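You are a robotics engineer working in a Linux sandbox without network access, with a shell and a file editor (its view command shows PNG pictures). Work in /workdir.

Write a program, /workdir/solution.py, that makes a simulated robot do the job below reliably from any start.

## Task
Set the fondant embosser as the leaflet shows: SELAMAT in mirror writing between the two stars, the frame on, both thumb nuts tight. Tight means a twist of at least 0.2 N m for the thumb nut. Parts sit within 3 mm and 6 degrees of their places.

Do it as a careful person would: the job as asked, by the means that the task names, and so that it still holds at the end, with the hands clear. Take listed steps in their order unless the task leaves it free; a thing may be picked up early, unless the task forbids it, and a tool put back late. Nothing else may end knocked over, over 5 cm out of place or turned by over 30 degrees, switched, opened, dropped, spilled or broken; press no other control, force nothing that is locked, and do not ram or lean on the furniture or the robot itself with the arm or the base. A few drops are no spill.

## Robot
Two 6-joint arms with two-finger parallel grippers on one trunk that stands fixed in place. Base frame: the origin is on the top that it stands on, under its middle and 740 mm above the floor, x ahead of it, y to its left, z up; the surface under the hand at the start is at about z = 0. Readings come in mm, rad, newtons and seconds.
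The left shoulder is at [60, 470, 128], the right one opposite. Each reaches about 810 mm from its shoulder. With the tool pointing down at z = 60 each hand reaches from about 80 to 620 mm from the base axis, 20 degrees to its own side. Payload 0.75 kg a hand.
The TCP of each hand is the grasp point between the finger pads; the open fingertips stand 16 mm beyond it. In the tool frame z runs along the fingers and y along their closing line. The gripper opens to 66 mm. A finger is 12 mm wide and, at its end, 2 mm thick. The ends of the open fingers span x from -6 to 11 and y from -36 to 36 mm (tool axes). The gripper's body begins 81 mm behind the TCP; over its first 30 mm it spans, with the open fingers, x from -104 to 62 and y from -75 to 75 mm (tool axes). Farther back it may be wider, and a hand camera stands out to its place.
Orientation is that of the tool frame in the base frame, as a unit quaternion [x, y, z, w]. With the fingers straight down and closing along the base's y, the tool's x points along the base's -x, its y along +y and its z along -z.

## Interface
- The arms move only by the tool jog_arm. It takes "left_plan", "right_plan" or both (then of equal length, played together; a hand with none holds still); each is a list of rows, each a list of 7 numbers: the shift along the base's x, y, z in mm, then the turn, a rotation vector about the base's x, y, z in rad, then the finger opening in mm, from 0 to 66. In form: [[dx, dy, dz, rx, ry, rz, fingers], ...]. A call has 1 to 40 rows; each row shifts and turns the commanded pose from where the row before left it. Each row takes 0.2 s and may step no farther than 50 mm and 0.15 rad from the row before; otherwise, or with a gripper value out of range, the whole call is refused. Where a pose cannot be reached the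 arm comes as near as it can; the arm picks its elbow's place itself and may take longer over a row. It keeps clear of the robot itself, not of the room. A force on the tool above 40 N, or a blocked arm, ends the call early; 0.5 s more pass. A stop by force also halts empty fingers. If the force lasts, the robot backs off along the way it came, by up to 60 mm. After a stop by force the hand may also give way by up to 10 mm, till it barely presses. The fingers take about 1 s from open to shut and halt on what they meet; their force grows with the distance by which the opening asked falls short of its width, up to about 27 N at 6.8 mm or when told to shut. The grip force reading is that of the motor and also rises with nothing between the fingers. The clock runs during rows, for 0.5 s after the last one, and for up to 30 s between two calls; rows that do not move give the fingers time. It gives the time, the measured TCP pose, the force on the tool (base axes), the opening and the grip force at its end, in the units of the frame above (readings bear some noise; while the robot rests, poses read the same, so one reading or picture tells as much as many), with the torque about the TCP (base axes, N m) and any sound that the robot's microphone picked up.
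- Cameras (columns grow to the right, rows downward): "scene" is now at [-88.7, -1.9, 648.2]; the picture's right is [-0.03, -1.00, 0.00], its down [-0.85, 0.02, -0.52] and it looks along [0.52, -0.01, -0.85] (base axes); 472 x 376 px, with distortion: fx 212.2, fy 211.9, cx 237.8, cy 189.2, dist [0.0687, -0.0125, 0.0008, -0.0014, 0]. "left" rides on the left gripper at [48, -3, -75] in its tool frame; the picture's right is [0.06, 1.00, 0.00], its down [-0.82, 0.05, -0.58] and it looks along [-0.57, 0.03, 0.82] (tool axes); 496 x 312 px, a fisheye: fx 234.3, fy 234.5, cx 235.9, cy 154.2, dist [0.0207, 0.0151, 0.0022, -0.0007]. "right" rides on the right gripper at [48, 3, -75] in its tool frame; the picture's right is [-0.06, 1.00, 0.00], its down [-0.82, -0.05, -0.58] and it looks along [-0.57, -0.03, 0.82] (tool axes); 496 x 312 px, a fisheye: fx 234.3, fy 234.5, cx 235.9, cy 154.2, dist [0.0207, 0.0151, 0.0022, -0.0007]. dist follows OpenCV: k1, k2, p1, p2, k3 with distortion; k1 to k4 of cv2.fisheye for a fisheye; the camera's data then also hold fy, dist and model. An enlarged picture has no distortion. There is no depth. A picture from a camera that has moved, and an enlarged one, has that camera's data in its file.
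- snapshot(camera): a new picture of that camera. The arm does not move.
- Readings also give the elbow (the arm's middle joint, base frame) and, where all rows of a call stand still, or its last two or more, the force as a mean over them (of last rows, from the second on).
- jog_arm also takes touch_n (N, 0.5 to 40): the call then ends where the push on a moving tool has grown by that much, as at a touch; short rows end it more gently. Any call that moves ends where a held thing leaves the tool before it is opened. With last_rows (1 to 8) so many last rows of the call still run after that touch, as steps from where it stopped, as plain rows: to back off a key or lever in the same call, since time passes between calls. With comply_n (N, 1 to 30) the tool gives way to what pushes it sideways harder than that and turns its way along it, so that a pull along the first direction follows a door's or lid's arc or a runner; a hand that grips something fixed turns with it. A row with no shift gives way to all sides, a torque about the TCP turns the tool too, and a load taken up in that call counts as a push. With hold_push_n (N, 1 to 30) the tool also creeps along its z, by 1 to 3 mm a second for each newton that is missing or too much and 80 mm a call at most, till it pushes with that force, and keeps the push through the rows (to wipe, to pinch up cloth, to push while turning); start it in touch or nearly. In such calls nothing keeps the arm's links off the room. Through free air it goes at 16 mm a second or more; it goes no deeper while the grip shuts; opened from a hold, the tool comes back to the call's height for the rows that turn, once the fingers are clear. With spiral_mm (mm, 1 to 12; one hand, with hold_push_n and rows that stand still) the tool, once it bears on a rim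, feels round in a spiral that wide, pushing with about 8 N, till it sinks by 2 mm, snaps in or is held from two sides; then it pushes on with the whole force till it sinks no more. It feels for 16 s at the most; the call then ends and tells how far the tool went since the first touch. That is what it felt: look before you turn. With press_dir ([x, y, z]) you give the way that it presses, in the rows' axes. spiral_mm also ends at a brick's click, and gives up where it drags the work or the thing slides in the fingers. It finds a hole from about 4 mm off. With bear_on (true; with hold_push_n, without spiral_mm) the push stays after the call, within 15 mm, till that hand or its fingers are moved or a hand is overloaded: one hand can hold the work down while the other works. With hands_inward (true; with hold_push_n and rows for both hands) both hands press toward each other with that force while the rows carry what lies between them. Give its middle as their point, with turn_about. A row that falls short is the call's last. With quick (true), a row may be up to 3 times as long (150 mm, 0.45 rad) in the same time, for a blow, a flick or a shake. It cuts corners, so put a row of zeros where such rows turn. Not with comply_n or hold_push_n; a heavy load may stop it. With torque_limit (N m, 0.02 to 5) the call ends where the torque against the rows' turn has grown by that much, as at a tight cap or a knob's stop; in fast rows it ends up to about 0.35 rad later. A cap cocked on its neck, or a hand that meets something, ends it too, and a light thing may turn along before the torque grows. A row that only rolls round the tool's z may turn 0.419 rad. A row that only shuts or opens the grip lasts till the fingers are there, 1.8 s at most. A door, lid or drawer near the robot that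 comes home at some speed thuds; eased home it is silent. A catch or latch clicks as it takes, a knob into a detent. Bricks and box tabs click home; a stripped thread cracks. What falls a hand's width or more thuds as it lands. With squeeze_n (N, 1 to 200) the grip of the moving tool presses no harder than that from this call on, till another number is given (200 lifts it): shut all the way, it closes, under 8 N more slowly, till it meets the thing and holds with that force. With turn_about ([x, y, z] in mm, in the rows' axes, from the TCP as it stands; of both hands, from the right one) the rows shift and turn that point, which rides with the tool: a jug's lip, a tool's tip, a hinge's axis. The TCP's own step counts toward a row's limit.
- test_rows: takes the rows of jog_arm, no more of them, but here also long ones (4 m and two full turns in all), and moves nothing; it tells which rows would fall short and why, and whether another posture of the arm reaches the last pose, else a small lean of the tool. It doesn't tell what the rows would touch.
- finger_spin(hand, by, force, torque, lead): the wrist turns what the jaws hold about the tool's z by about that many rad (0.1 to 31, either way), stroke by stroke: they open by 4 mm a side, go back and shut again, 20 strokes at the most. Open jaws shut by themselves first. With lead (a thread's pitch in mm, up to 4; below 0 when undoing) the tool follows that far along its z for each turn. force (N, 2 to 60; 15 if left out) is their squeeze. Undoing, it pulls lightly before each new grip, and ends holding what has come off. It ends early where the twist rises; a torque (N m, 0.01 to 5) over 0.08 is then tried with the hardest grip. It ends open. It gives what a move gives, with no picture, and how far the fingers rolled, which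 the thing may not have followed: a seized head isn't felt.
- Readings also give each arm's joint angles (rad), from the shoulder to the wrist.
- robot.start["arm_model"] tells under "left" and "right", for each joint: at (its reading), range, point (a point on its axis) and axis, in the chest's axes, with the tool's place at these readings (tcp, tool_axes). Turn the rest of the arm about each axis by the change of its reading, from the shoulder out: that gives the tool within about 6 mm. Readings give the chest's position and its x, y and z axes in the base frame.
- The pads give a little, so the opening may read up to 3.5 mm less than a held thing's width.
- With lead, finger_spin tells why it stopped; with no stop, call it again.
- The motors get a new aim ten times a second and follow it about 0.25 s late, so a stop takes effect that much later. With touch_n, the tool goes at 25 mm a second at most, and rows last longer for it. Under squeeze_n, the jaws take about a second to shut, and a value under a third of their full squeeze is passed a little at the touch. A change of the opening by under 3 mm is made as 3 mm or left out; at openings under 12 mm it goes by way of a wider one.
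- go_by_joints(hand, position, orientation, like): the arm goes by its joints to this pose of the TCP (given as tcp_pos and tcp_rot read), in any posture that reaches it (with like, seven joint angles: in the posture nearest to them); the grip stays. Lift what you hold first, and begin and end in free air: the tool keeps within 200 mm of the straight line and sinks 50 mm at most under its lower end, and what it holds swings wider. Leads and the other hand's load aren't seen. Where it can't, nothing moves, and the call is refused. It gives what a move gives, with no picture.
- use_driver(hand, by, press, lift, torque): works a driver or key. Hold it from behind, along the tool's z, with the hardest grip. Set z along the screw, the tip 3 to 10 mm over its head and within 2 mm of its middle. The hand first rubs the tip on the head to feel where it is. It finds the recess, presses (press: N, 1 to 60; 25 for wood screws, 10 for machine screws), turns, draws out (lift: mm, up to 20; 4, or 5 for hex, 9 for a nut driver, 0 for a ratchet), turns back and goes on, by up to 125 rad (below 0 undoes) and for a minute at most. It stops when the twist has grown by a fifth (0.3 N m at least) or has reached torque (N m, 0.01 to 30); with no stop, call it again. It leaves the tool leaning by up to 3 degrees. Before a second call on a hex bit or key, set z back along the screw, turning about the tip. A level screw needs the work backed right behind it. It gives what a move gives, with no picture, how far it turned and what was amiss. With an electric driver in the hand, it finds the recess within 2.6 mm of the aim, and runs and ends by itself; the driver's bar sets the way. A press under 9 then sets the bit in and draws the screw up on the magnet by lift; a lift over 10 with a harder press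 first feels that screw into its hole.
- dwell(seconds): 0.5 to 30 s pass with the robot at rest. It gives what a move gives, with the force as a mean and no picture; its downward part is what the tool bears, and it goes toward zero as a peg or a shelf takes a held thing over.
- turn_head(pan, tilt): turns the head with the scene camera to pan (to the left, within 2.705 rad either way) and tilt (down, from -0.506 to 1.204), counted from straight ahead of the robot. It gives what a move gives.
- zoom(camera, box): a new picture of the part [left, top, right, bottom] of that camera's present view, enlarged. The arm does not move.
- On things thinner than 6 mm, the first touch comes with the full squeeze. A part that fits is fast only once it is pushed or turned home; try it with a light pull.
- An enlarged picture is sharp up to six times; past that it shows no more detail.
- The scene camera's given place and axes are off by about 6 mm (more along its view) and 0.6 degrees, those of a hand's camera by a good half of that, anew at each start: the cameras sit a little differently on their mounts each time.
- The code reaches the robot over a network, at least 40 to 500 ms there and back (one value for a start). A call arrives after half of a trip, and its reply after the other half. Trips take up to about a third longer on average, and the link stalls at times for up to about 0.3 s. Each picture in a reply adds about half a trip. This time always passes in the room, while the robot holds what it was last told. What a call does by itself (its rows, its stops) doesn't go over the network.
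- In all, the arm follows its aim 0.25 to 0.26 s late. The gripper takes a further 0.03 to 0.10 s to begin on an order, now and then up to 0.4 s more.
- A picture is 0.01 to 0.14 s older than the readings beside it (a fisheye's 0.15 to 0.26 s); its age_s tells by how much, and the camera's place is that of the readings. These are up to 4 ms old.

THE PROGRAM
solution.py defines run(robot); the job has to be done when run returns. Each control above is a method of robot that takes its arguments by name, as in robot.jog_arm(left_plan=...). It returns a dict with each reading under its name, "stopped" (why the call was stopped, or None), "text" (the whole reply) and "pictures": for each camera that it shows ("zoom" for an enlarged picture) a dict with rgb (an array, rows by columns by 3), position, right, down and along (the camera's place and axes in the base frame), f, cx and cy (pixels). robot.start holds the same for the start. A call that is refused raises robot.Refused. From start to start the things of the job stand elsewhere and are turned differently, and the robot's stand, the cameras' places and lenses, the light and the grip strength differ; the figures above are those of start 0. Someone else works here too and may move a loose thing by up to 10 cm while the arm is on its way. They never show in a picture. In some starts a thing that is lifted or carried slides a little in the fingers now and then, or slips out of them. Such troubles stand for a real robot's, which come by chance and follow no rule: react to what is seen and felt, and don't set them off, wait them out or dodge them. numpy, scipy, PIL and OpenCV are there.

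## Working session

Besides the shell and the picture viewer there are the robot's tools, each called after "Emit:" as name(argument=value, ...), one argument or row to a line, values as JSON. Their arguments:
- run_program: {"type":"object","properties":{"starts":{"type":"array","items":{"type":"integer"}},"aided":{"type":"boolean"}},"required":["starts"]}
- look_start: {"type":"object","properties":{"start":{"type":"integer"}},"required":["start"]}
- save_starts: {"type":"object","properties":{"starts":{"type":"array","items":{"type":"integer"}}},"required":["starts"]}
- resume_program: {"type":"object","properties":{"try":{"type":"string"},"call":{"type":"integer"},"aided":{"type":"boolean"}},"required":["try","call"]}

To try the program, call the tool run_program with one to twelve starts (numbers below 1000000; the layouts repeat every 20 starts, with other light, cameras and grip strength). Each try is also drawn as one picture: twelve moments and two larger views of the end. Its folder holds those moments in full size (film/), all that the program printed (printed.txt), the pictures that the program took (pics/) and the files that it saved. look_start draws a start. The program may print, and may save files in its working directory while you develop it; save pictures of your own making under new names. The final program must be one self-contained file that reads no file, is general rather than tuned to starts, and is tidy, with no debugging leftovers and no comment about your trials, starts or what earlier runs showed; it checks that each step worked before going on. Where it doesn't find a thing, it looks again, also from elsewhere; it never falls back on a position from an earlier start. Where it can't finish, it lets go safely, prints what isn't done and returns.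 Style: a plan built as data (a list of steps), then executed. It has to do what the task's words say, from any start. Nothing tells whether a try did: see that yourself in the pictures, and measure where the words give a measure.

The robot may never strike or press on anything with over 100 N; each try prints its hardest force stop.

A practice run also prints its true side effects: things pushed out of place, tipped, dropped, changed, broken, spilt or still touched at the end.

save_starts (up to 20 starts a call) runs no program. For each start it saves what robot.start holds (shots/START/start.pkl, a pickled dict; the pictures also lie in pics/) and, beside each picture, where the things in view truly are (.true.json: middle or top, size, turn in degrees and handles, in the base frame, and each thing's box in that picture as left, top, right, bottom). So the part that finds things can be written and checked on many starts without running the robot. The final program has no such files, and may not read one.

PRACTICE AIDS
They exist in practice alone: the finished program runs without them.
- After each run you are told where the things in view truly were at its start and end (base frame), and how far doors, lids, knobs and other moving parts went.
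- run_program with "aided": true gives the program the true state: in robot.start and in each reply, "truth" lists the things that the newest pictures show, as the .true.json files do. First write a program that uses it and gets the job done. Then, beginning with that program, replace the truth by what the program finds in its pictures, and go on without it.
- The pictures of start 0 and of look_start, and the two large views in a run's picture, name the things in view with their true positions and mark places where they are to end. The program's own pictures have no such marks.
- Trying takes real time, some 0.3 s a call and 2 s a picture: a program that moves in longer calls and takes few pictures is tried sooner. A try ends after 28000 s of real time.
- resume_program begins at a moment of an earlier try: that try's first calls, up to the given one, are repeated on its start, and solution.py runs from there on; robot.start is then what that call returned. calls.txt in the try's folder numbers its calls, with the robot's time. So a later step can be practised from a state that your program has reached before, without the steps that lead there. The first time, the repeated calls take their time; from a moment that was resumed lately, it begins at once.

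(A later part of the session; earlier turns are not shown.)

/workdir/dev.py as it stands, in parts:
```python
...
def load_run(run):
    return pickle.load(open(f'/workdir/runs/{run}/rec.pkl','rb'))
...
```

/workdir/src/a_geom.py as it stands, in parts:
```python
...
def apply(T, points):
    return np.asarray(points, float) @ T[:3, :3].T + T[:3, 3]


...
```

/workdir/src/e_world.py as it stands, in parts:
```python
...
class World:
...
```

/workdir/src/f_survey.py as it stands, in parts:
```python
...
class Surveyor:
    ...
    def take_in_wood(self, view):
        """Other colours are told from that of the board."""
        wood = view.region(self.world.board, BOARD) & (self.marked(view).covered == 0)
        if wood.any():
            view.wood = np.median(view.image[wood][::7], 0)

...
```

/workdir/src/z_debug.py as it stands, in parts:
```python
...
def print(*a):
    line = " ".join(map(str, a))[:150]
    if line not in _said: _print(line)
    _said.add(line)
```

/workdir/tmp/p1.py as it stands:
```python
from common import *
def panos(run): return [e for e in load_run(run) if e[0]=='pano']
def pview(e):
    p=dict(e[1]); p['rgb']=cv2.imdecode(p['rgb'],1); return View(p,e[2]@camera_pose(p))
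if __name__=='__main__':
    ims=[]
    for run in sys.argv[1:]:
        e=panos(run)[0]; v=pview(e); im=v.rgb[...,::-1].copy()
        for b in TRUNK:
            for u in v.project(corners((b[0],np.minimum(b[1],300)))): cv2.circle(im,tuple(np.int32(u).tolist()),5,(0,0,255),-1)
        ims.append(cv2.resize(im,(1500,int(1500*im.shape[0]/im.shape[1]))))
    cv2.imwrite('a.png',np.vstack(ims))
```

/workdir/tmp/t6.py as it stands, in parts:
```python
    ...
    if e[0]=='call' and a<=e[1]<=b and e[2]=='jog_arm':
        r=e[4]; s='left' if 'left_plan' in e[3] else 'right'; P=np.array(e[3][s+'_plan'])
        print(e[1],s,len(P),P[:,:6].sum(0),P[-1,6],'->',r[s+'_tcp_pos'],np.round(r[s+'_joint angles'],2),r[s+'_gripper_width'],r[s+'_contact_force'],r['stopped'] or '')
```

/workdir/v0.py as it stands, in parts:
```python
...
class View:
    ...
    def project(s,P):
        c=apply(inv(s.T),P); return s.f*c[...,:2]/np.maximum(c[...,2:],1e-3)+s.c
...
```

```bash
cd /workdir && grep -n "STEP\|TROUBLE\|STOPPED" runs/043_start100/notes.txt | tail -42 | cut -c1-170; awk '/STEP survey the finished/{f=1} f' runs/043_start100/notes.txt | cut -c1-200 | head -80
```

```text
256:STEP survey the row of tiles 272 594.5
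279:STEP seat the frame 293 602.3
305:STEP seat the left thumb nut 324 674.5
315:STEP seat the left thumb nut 342 720.6
338:STEP tighten the left thumb nut 365 768.5
378:STOPPED 449 jog_arm stopped in row 5 (left hand): the torque grew by the amount asked; the commanded pose is now the measured one
401:STEP seat the right thumb nut 476 1023.0
418:STEP tighten the right thumb nut 504 1078.5
458:STOPPED 599 jog_arm stopped in row 6 (right hand): the torque grew by the amount asked; the commanded pose is now the measured one
492:STEP survey the finished embosser 639 1383.2
515:STEP seat the left thumb nut 659 1389.9
572:TROUBLE the part is nowhere to be seen 
573:STEP free_hands both hands 678 1464.0
574:STEP survey the parts 679 1470.0
597:STEP seat the left thumb nut 698 1470.0
654:TROUBLE the part is nowhere to be seen 
655:STEP free_hands both hands 717 1543.4
656:STEP survey the parts 718 1549.4
679:STEP seat the left thumb nut 737 1549.4
734:TROUBLE the part is nowhere to be seen 
735:STEP free_hands both hands 756 1623.3
736:STEP survey the parts 757 1629.3
755:STEP seat the left thumb nut 776 1629.3
756:TROUBLE the left arm fell short of its place 
757:STEP free_hands both hands 777 1647.9
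758:TROUBLE the left arm fell short of its place 
759:STEP free_hands both hands 778 1653.6
760:TROUBLE the left arm fell short of its place 
761:STEP free_hands both hands 779 1656.2
762:TROUBLE the left arm fell short of its place 
763:STEP free_hands both hands 780 1658.9
764:TROUBLE the left arm fell short of its place 
765:STEP free_hands both hands 781 1661.5
766:TROUBLE the left arm fell short of its place 
767:STEP free_hands both hands 782 1664.2
768:TROUBLE the left arm fell short of its place 
769:STEP free_hands both hands 783 1666.8
770:TROUBLE the left arm fell short of its place 
771:STEP free_hands both hands 784 1669.9
772:TROUBLE the left arm fell short of its place 
773:STEP free_hands both hands 785 1672.5
774:TROUBLE the left arm fell short of its place 
STEP survey the finished embosser 639 1383.2
CALL 641 snapshot {'camera': 'scene'} taken
bed 0.77 [299.28 -39.39  13.88   0.03  -0.1   -0.03]
frame 0.72 [296.41 -39.07  35.    -0.38   0.23  -0.2 ]
  seat nut False 0.79 [  0.32  -0.02   0.06  -0.45  -0.28 -89.97]
  seat nut True 0.81 [-0.16  0.22 -0.39  0.74 -0.28 88.87]
  seat * True 0.73 [-0.34  0.32  0.26  0.15 -0.1   0.11]
  seat T True 0.78 [-0.41 -0.51  0.47  0.29 -0.12  0.4 ]
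  seat A True 0.78 [-0.08 -0.13 -0.03  0.78 -0.33 -0.42]
  seat M True 0.78 [-0.46 -0.67  0.54 -1.48 -0.18 -0.25]
  seat A True 0.78 [ 0.29  0.47  0.04 -0.01 -0.22 -0.2 ]
  seat L True 0.8 [-0.46  0.19  0.35  1.16 -0.36  0.34]
  seat E True 0.78 [-0.27  0.67  0.29 -0.48 -0.25 -0.22]
  seat S True 0.79 [-0.05  0.4   0.51  0.71 -0.35 -0.25]
  seat * True 0.78 [  -0.13   -0.25    0.      0.26    0.13 -179.96]
  peak nut 0.47 [[100. 440.  26.]]
  found nut 0.88 ('nut', 0, 0.87, 0) ('nut', 90, 0.94, 0) ('nut', 179, 0.92, 0) ('nut', 60, 0.99, 0)
  peak nut 0.41 [[124. 570.  26.]]
  found nut 0.68 ('nut', 1, 0.58, 0) ('nut', 90, 0.74, 0) ('nut', 179, 0.55, 0) ('nut', 136, 0.74, 0)
  peak nut 0.34 [[ 92. 426.  26.]]
  found nut 0.95 ('nut', 0, 0.95, 0) ('nut', 90, 0.9, 0) ('nut', 180, 0.88, 0) ('nut', 12, 1.0, 0)
  peak nut 0.3 [[108. 454.  26.]]
  found nut 0.79 ('nut', 0, 0.78, 0) ('nut', 91, 0.85, 0) ('nut', 179, 0.83, 0) ('nut', 64, 0.89, 0)
STEP seat the left thumb nut 659 1389.9
  peak nut 0.29 [[ 394. -138.   26.]]
  found nut 0.31 ('nut', 1, -0.0, 0) ('nut', 90, 0.15, 0) ('nut', 180, -0.03, 0) ('nut', 150, 0.43, 0)
  peak nut 0.25 [[ 410. -140.   26.]]
  found nut 0.27 ('nut', 0, 0.14, 0) ('nut', 90, 0.29, 0) ('nut', 180, 0.12, 0) ('nut', 46, 0.39, 0)
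  peak nut 0.19 [[ 118. -148.   26.]]
  found nut 0.41 ('nut', 0, 0.36, 0) ('nut', 90, 0.47, 0) ('nut', 180, 0.4, 0) ('nut', 147, 0.51, 0)
  peak nut 0.17 [[ 378. -140.   26.]]
  found nut 0.1 ('nut', 0, 0.02, 0) ('nut', 90, 0.16, 0) ('nut', 180, -0.01, 0) ('nut', 38, 0.15, 0)
  peak nut 0.39 [[ 430. -142.   26.]]
  found nut 0.22 ('nut', 0, 0.05, 0) ('nut', 90, 0.06, 0) ('nut', 180, 0.05, 0) ('nut', 149, 0.34, 0)
  peak nut 0.3 [[ 414. -140.   26.]]
  found nut 0.18 ('nut', 1, 0.07, 0) ('nut', 90, 0.07, 0) ('nut', 180, -0.02, 0) ('nut', 152, 0.3, 0)
  peak nut 0.22 [[ 446. -140.   26.]]
  found nut 0.2 ('nut', 0, 0.07, 0) ('nut', 90, 0.09, 0) ('nut', 180, 0.04, 0) ('nut', 32, 0.32, 0)
  peak nut 0.22 [[ 398. -138.   26.]]
  found nut 0.2 ('nut', 0, 0.01, 0) ('nut', 90, 0.09, 0) ('nut', 180, 0.02, 0) ('nut', 30, 0.32, 0)
  peak nut 0.57 [[312. 158.  26.]]
  found nut 0.87 ('nut', 1, 0.87, 0) ('nut', 90, 0.74, 0) ('nut', 180, 0.61, 0) ('nut', 8, 0.92, 0)
  peak nut 0.43 [[164. 138.  26.]]
  found nut 0.58 ('nut', 0, 0.41, 0) ('nut', 90, 0.55, 0) ('nut', 180, 0.32, 0) ('nut', 107, 0.7, 0)
  peak nut 0.36 [[400.  66.  26.]]
  found nut 0.36 ('nut', 1, 0.0, 0) ('nut', 90, 0.08, 0) ('nut', 180, 0.03, 0) ('nut', 142, 0.48, 0)
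  peak nut 0.31 [[416.  68.  26.]]
  found nut 0.35 ('nut', 0, 0.12, 0) ('nut', 90, 0.19, 0) ('nut', 180, 0.18, 0) ('nut', 39, 0.47, 0)
  peak nut 0.6 [[282. 160.  26.]]
  found nut 0.86 ('nut', 1, 0.86, 0) ('nut', 91, 0.82, 0) ('nut', 180, 0.69, 0) ('nut', 7, 0.93, 0)
  peak nut 0.32 [[428.  68.  26.]]
  found nut 0.22 ('nut', 0, -0.05, 0) ('nut', 90, 0.04, 0) ('nut', 180, -0.03, 0) ('nut', 145, 0.34, 0)
  peak nut 0.32 [[412.  70.  26.]]
  found nut 0.35 ('nut', 0, 0.0, 0) ('nut', 90, 0.04, 0) ('nut', 180, 0.04, 0) ('nut', 33, 0.47, 0)
  peak nut 0.31 [[296. 152.  26.]]
  found nut 0.88 ('nut', 2, 0.88, 0) ('nut', 90, 0.81, 0) ('nut', 180, 0.68, 0) ('nut', 7, 0.95, 0)
  peak nut 0.43 [[114. 548.  26.]]
  found nut 0.78 ('nut', 0, 0.78, 0) ('nut', 90, 0.79, 0) ('nut', 180, 0.82, 0) ('nut', 45, 0.86, 0)
  peak nut 0.38 [[314. 540.  26.]]
  found nut 0.64 ('nut', 0, 0.64, 0) ('nut', 90, 0.68, 0) ('nut', 180, 0.7, 0) ('nut', 67, 0.7, 0)
  peak nut 0.32 [[128. 540.  26.]]
  found nut 0.83 ('nut', 0, 0.83, 0) ('nut', 90, 0.84, 0) ('nut', 180, 0.83, 0) ('nut', 135, 0.89, 0)
  peak nut 0.28 [[100. 556.  26.]]
  found nut 0.76 ('nut', 0, 0.76, 0) ('nut', 90, 0.67, 0) ('nut', 180, 0.7, 0) ('nut', 17, 0.75, 0)
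  peak nut 0.39 [[418. 536.  26.]]
  found nut 0.93 ('nut', 0, 0.93, 0) ('nut', 90, 0.98, 0) ('nut', 179, 0.93, 0) ('nut', 26, 1.02, 0)
  peak nut 0.22 [[402. 534.  26.]]
  found nut 0.52 ('nut', 0, 0.4, 0) ('nut', 90, 0.35, 0) ('nut', 180, 0.42, 0) ('nut', 152, 0.64, 0)
  peak nut 0.21 [[470. 534.  26.]]
  found nut 0.63 ('nut', 0, 0.44, 0) ('nut', 90, 0.49, 0) ('nut', 180, 0.47, 0) ('nut', 152, 0.75, 0)
  peak nut 0.2 [[434. 538.  26.]]
  found nut 0.48 ('nut', 1, 0.41, 0) ('nut', 90, 0.42, 0) ('nut', 179, 0.47, 0) ('nut', 143, 0.6, 0)
  peak nut 0.25 [[ 166. -408.   26.]]
  found nut 0.46 ('nut', 0, 0.24, 0) ('nut', 90, 0.32, 0) ('nut', 180, 0.23, 0) ('nut', 109, 0.58, 0)
  peak nut 0.19 [[ 144. -314.   26.]]
  found nut 0.28 ('nut', 0, 0.26, 0) ('nut', 90, 0.26, 0) ('nut', 180, 0.2, 0) ('nut', 134, 0.4, 0)
  peak nut 0.19 [[ 168. -424.   26.]]
  found nut 0.39 ('nut', 0, 0.23, 0) ('nut', 90, 0.3, 0) ('nut', 180, 0.18, 0) ('nut', 110, 0.51, 0)
  peak nut 0.12 [[ 158. -394.   26.]]
  found nut 0.43 ('nut', 0, 0.21, 0) ('nut', 90, 0.34, 0) ('nut', 180, 0.19, 0) ('nut', 109, 0.55, 0)
```

View /workdir/runs/043_start100/film.png

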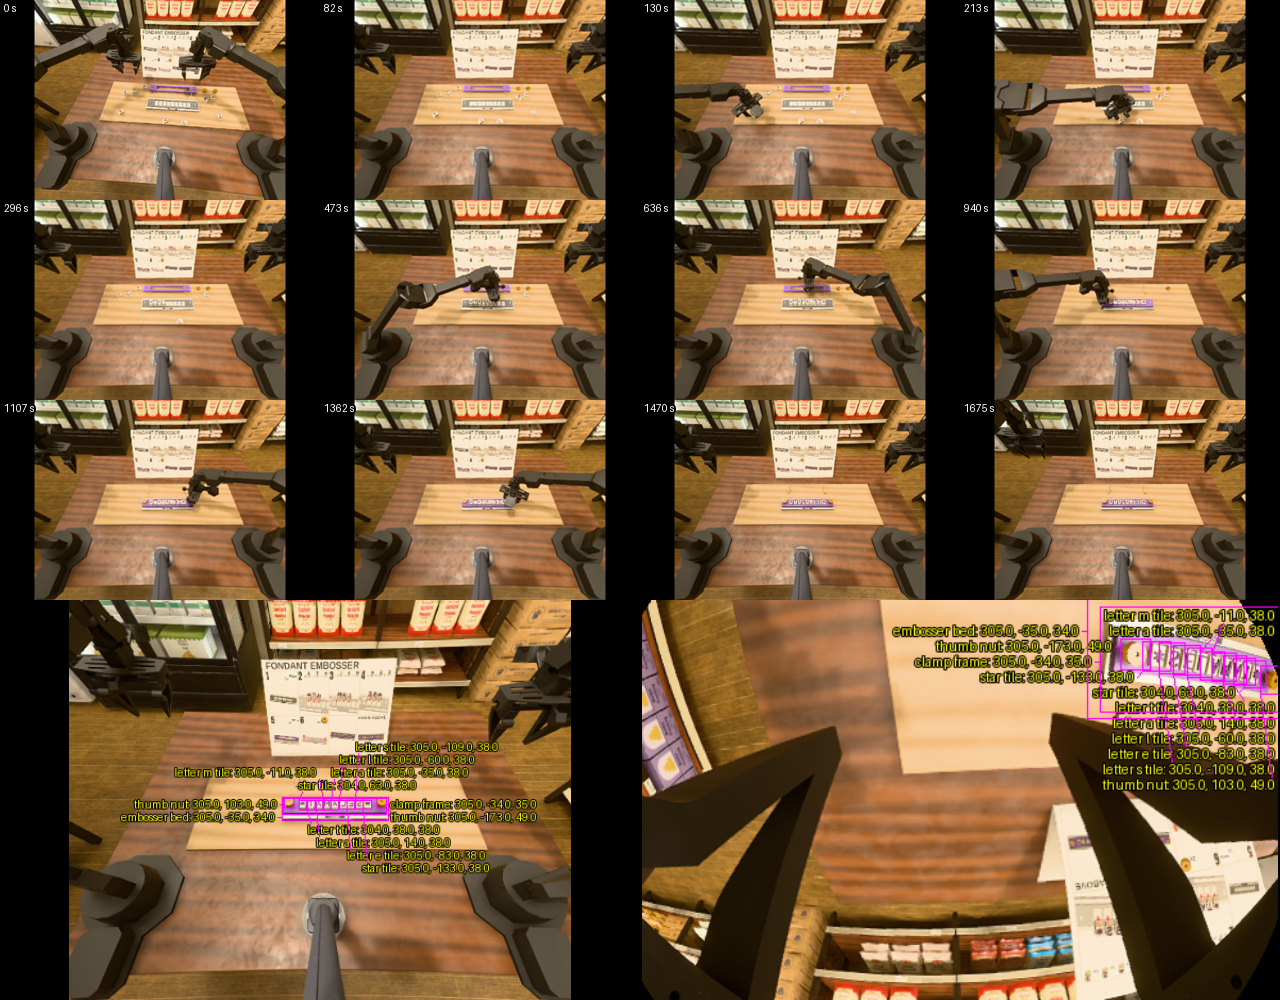

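```bash
cd /workdir/tmp && python3 - <<'E'
from p1 import *
P=panos('043_start100'); print(len(P)); e=P[-1]; v=pview(e); w=World(); S=Surveyor(None,w); w.board,w.bed=e[3],e[4]; S.take_in_wood(v); print(v.wood)
u=np.int32(v.project(np.array([305,-35,40.])))
im=v.rgb[...,::-1][u[1]-110:u[1]+130,u[0]-350:u[0]+350]; im=cv2.resize(im,None,fx=2,fy=2)
p=np.int32(v.project(apply(w.bed,(5,143,45)))); print(v.rgb[p[1],p[0]])
full=cv2.resize(v.rgb[...,::-1],(1400,int(1400*v.size[1]/v.size[0])))
cv2.imwrite('a.png',np.vstack([im,full]))
R=load_run('043_start100')
for c in R:
    if c[0]=='call' and 776<=c[1]<=780 and c[2]=='jog_arm':
        print(c[1],len(c[3]['left_plan']),np.sum(c[3]['left_plan'],0)[:6],c[4]['text'][:700].replace('\n',' | '))
E
sed -n 748,756p ../runs/043_start100/notes.txt
```

```text
6
[244.59 191.48 127.17]
[237 176  88]
777 25 [-196.6    47.77 -213.3    -0.05   -0.02   -1.56] time: 1647.9 | left_tcp_pos: [202.2, 444.4, 98.8] | left_tcp_rot: [0.662, 0.749, -0.029, -0.012] | left_contact_force: [3.8, -0.8, 1.4] | left_wrist_torque: [0.01, 0.17, -0.02] | left_gripper_width: 50.0 | left_finger_force: 0.1 | left_joint angles: [0.131, -0.616, 0.0, 2.559, 0.037, 1.251, -1.328] | left_elbow: [-63.9, 485.9, 407.1] | left hand out of reach, approached as far as the arm can: row 18 (row 18: the arm would meet the robot's body; short by 10.0 mm and 0.0 rad) | right_tcp_pos: [305.4, -383.9, 300.6] | right_tcp_rot: [-0.008, 1.0, 0.006, 0.011] | right_contact_force: [1.2, 0.5, -3.4] | right_wrist_torque: [0.08, -0.14, 0.0] | right_gripper_width: 66.0 | right_finger_force: 0.1 | right_joint angles: [0.333, -0.
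778 24 [198.93 -50.11 209.19   0.07   0.04   1.56] time: 1653.6 | left_tcp_pos: [401.5, 395.0, 305.0] | left_tcp_rot: [-0.055, 0.998, -0.002, -0.026] | left_contact_force: [-5.6, 1.0, -4.2] | left_mean force: [-5.21, 1.24, -4.41] | left_wrist_torque: [-0.02, -0.19, 0.01] | left_gripper_width: 66.0 | left_finger_force: 0.0 | left_joint angles: [0.206, 0.035, 0.0, 1.271, 0.019, 1.885, 0.319] | left_elbow: [128.0, 456.0, 426.0] | right_tcp_pos: [305.4, -384.0, 300.7] | right_tcp_rot: [-0.008, 1.0, 0.006, 0.011] | right_contact_force: [0.4, 1.2, -3.4] | right_mean force: [0.29, 0.68, -3.33] | right_wrist_torque: [0.07, -0.13, 0.0] | right_gripper_width: 66.0 | right_finger_force: 0.0 | right_joint angles: [0.333, -0.318, 0.0, 1.656, 0.005, 1.777, 0.318] | right_elbow: [25.1, -481.
779 9 [-4.09  1.21  1.31 -0.   -0.01 -0.  ] time: 1656.2 | left_tcp_pos: [402.1, 393.5, 299.1] | left_tcp_rot: [-0.055, 0.998, 0.001, -0.033] | left_contact_force: [5.0, -1.1, 3.3] | left_mean force: [5.79, -0.92, 3.6] | left_wrist_torque: [0.04, 0.1, -0.01] | left_gripper_width: 66.0 | left_finger_force: 0.0 | left_joint angles: [0.211, 0.044, 0.0, 1.279, 0.017, 1.883, 0.326] | left_elbow: [130.9, 455.2, 425.2] | right_tcp_pos: [305.3, -384.0, 300.8] | right_tcp_rot: [-0.008, 1.0, 0.006, 0.011] | right_contact_force: [0.5, -0.1, -3.7] | right_mean force: [0.33, 0.47, -3.23] | right_wrist_torque: [0.08, -0.12, -0.01] | right_gripper_width: 66.0 | right_finger_force: 0.0 | right_joint angles: [0.333, -0.318, 0.0, 1.656, 0.005, 1.777, 0.318] | right_elbow: [25.1, -481.9, 
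780 9 [ 0. -0. -0.  0. -0. -0.] time: 1658.9 | left_tcp_pos: [401.4, 395.5, 300.8] | left_tcp_rot: [-0.055, 0.998, 0.001, -0.034] | left_contact_force: [5.1, -1.3, 4.2] | left_mean force: [5.6, -0.92, 3.84] | left_wrist_torque: [0.08, 0.13, -0.04] | left_gripper_width: 66.0 | left_finger_force: 0.1 | left_joint angles: [0.206, 0.042, 0.0, 1.276, 0.017, 1.89, 0.319] | left_elbow: [130.9, 455.2, 425.2] | right_tcp_pos: [305.3, -384.1, 300.8] | right_tcp_rot: [-0.008, 1.0, 0.006, 0.011] | right_contact_force: [-0.1, -0.2, -3.1] | right_mean force: [0.63, 0.58, -3.16] | right_wrist_torque: [0.1, -0.16, 0.03] | right_gripper_width: 66.0 | right_finger_force: 0.0 | right_joint angles: [0.333, -0.318, 0.0, 1.656, 0.005, 1.777, 0.318] | right_elbow: [25.1, -481.9, 4
  seat E True 0.78 [-0.23  0.64  0.32 -0.48 -0.25 -0.23]
  seat S True 0.79 [-0.01  0.37  0.54  0.71 -0.35 -0.26]
  seat * True 0.78 [  -0.09   -0.28    0.03    0.25    0.13 -179.96]
  peak nut 0.47 [[100. 440.  26.]]
  found nut 0.95 ('nut', 0, 0.95, 0) ('nut', 90, 0.93, 0) ('nut', 180, 0.89, 0) ('nut', 90, 0.94, 0)
  peak nut 0.4 [[124. 570.  26.]]
  found nut 0.7 ('nut', 0, 0.53, 0) ('nut', 90, 0.76, 0) ('nut', 180, 0.57, 0) ('nut', 135, 0.7, 0)
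STEP seat the left thumb nut 776 1629.3
TROUBLE the left arm fell short of its place 
```

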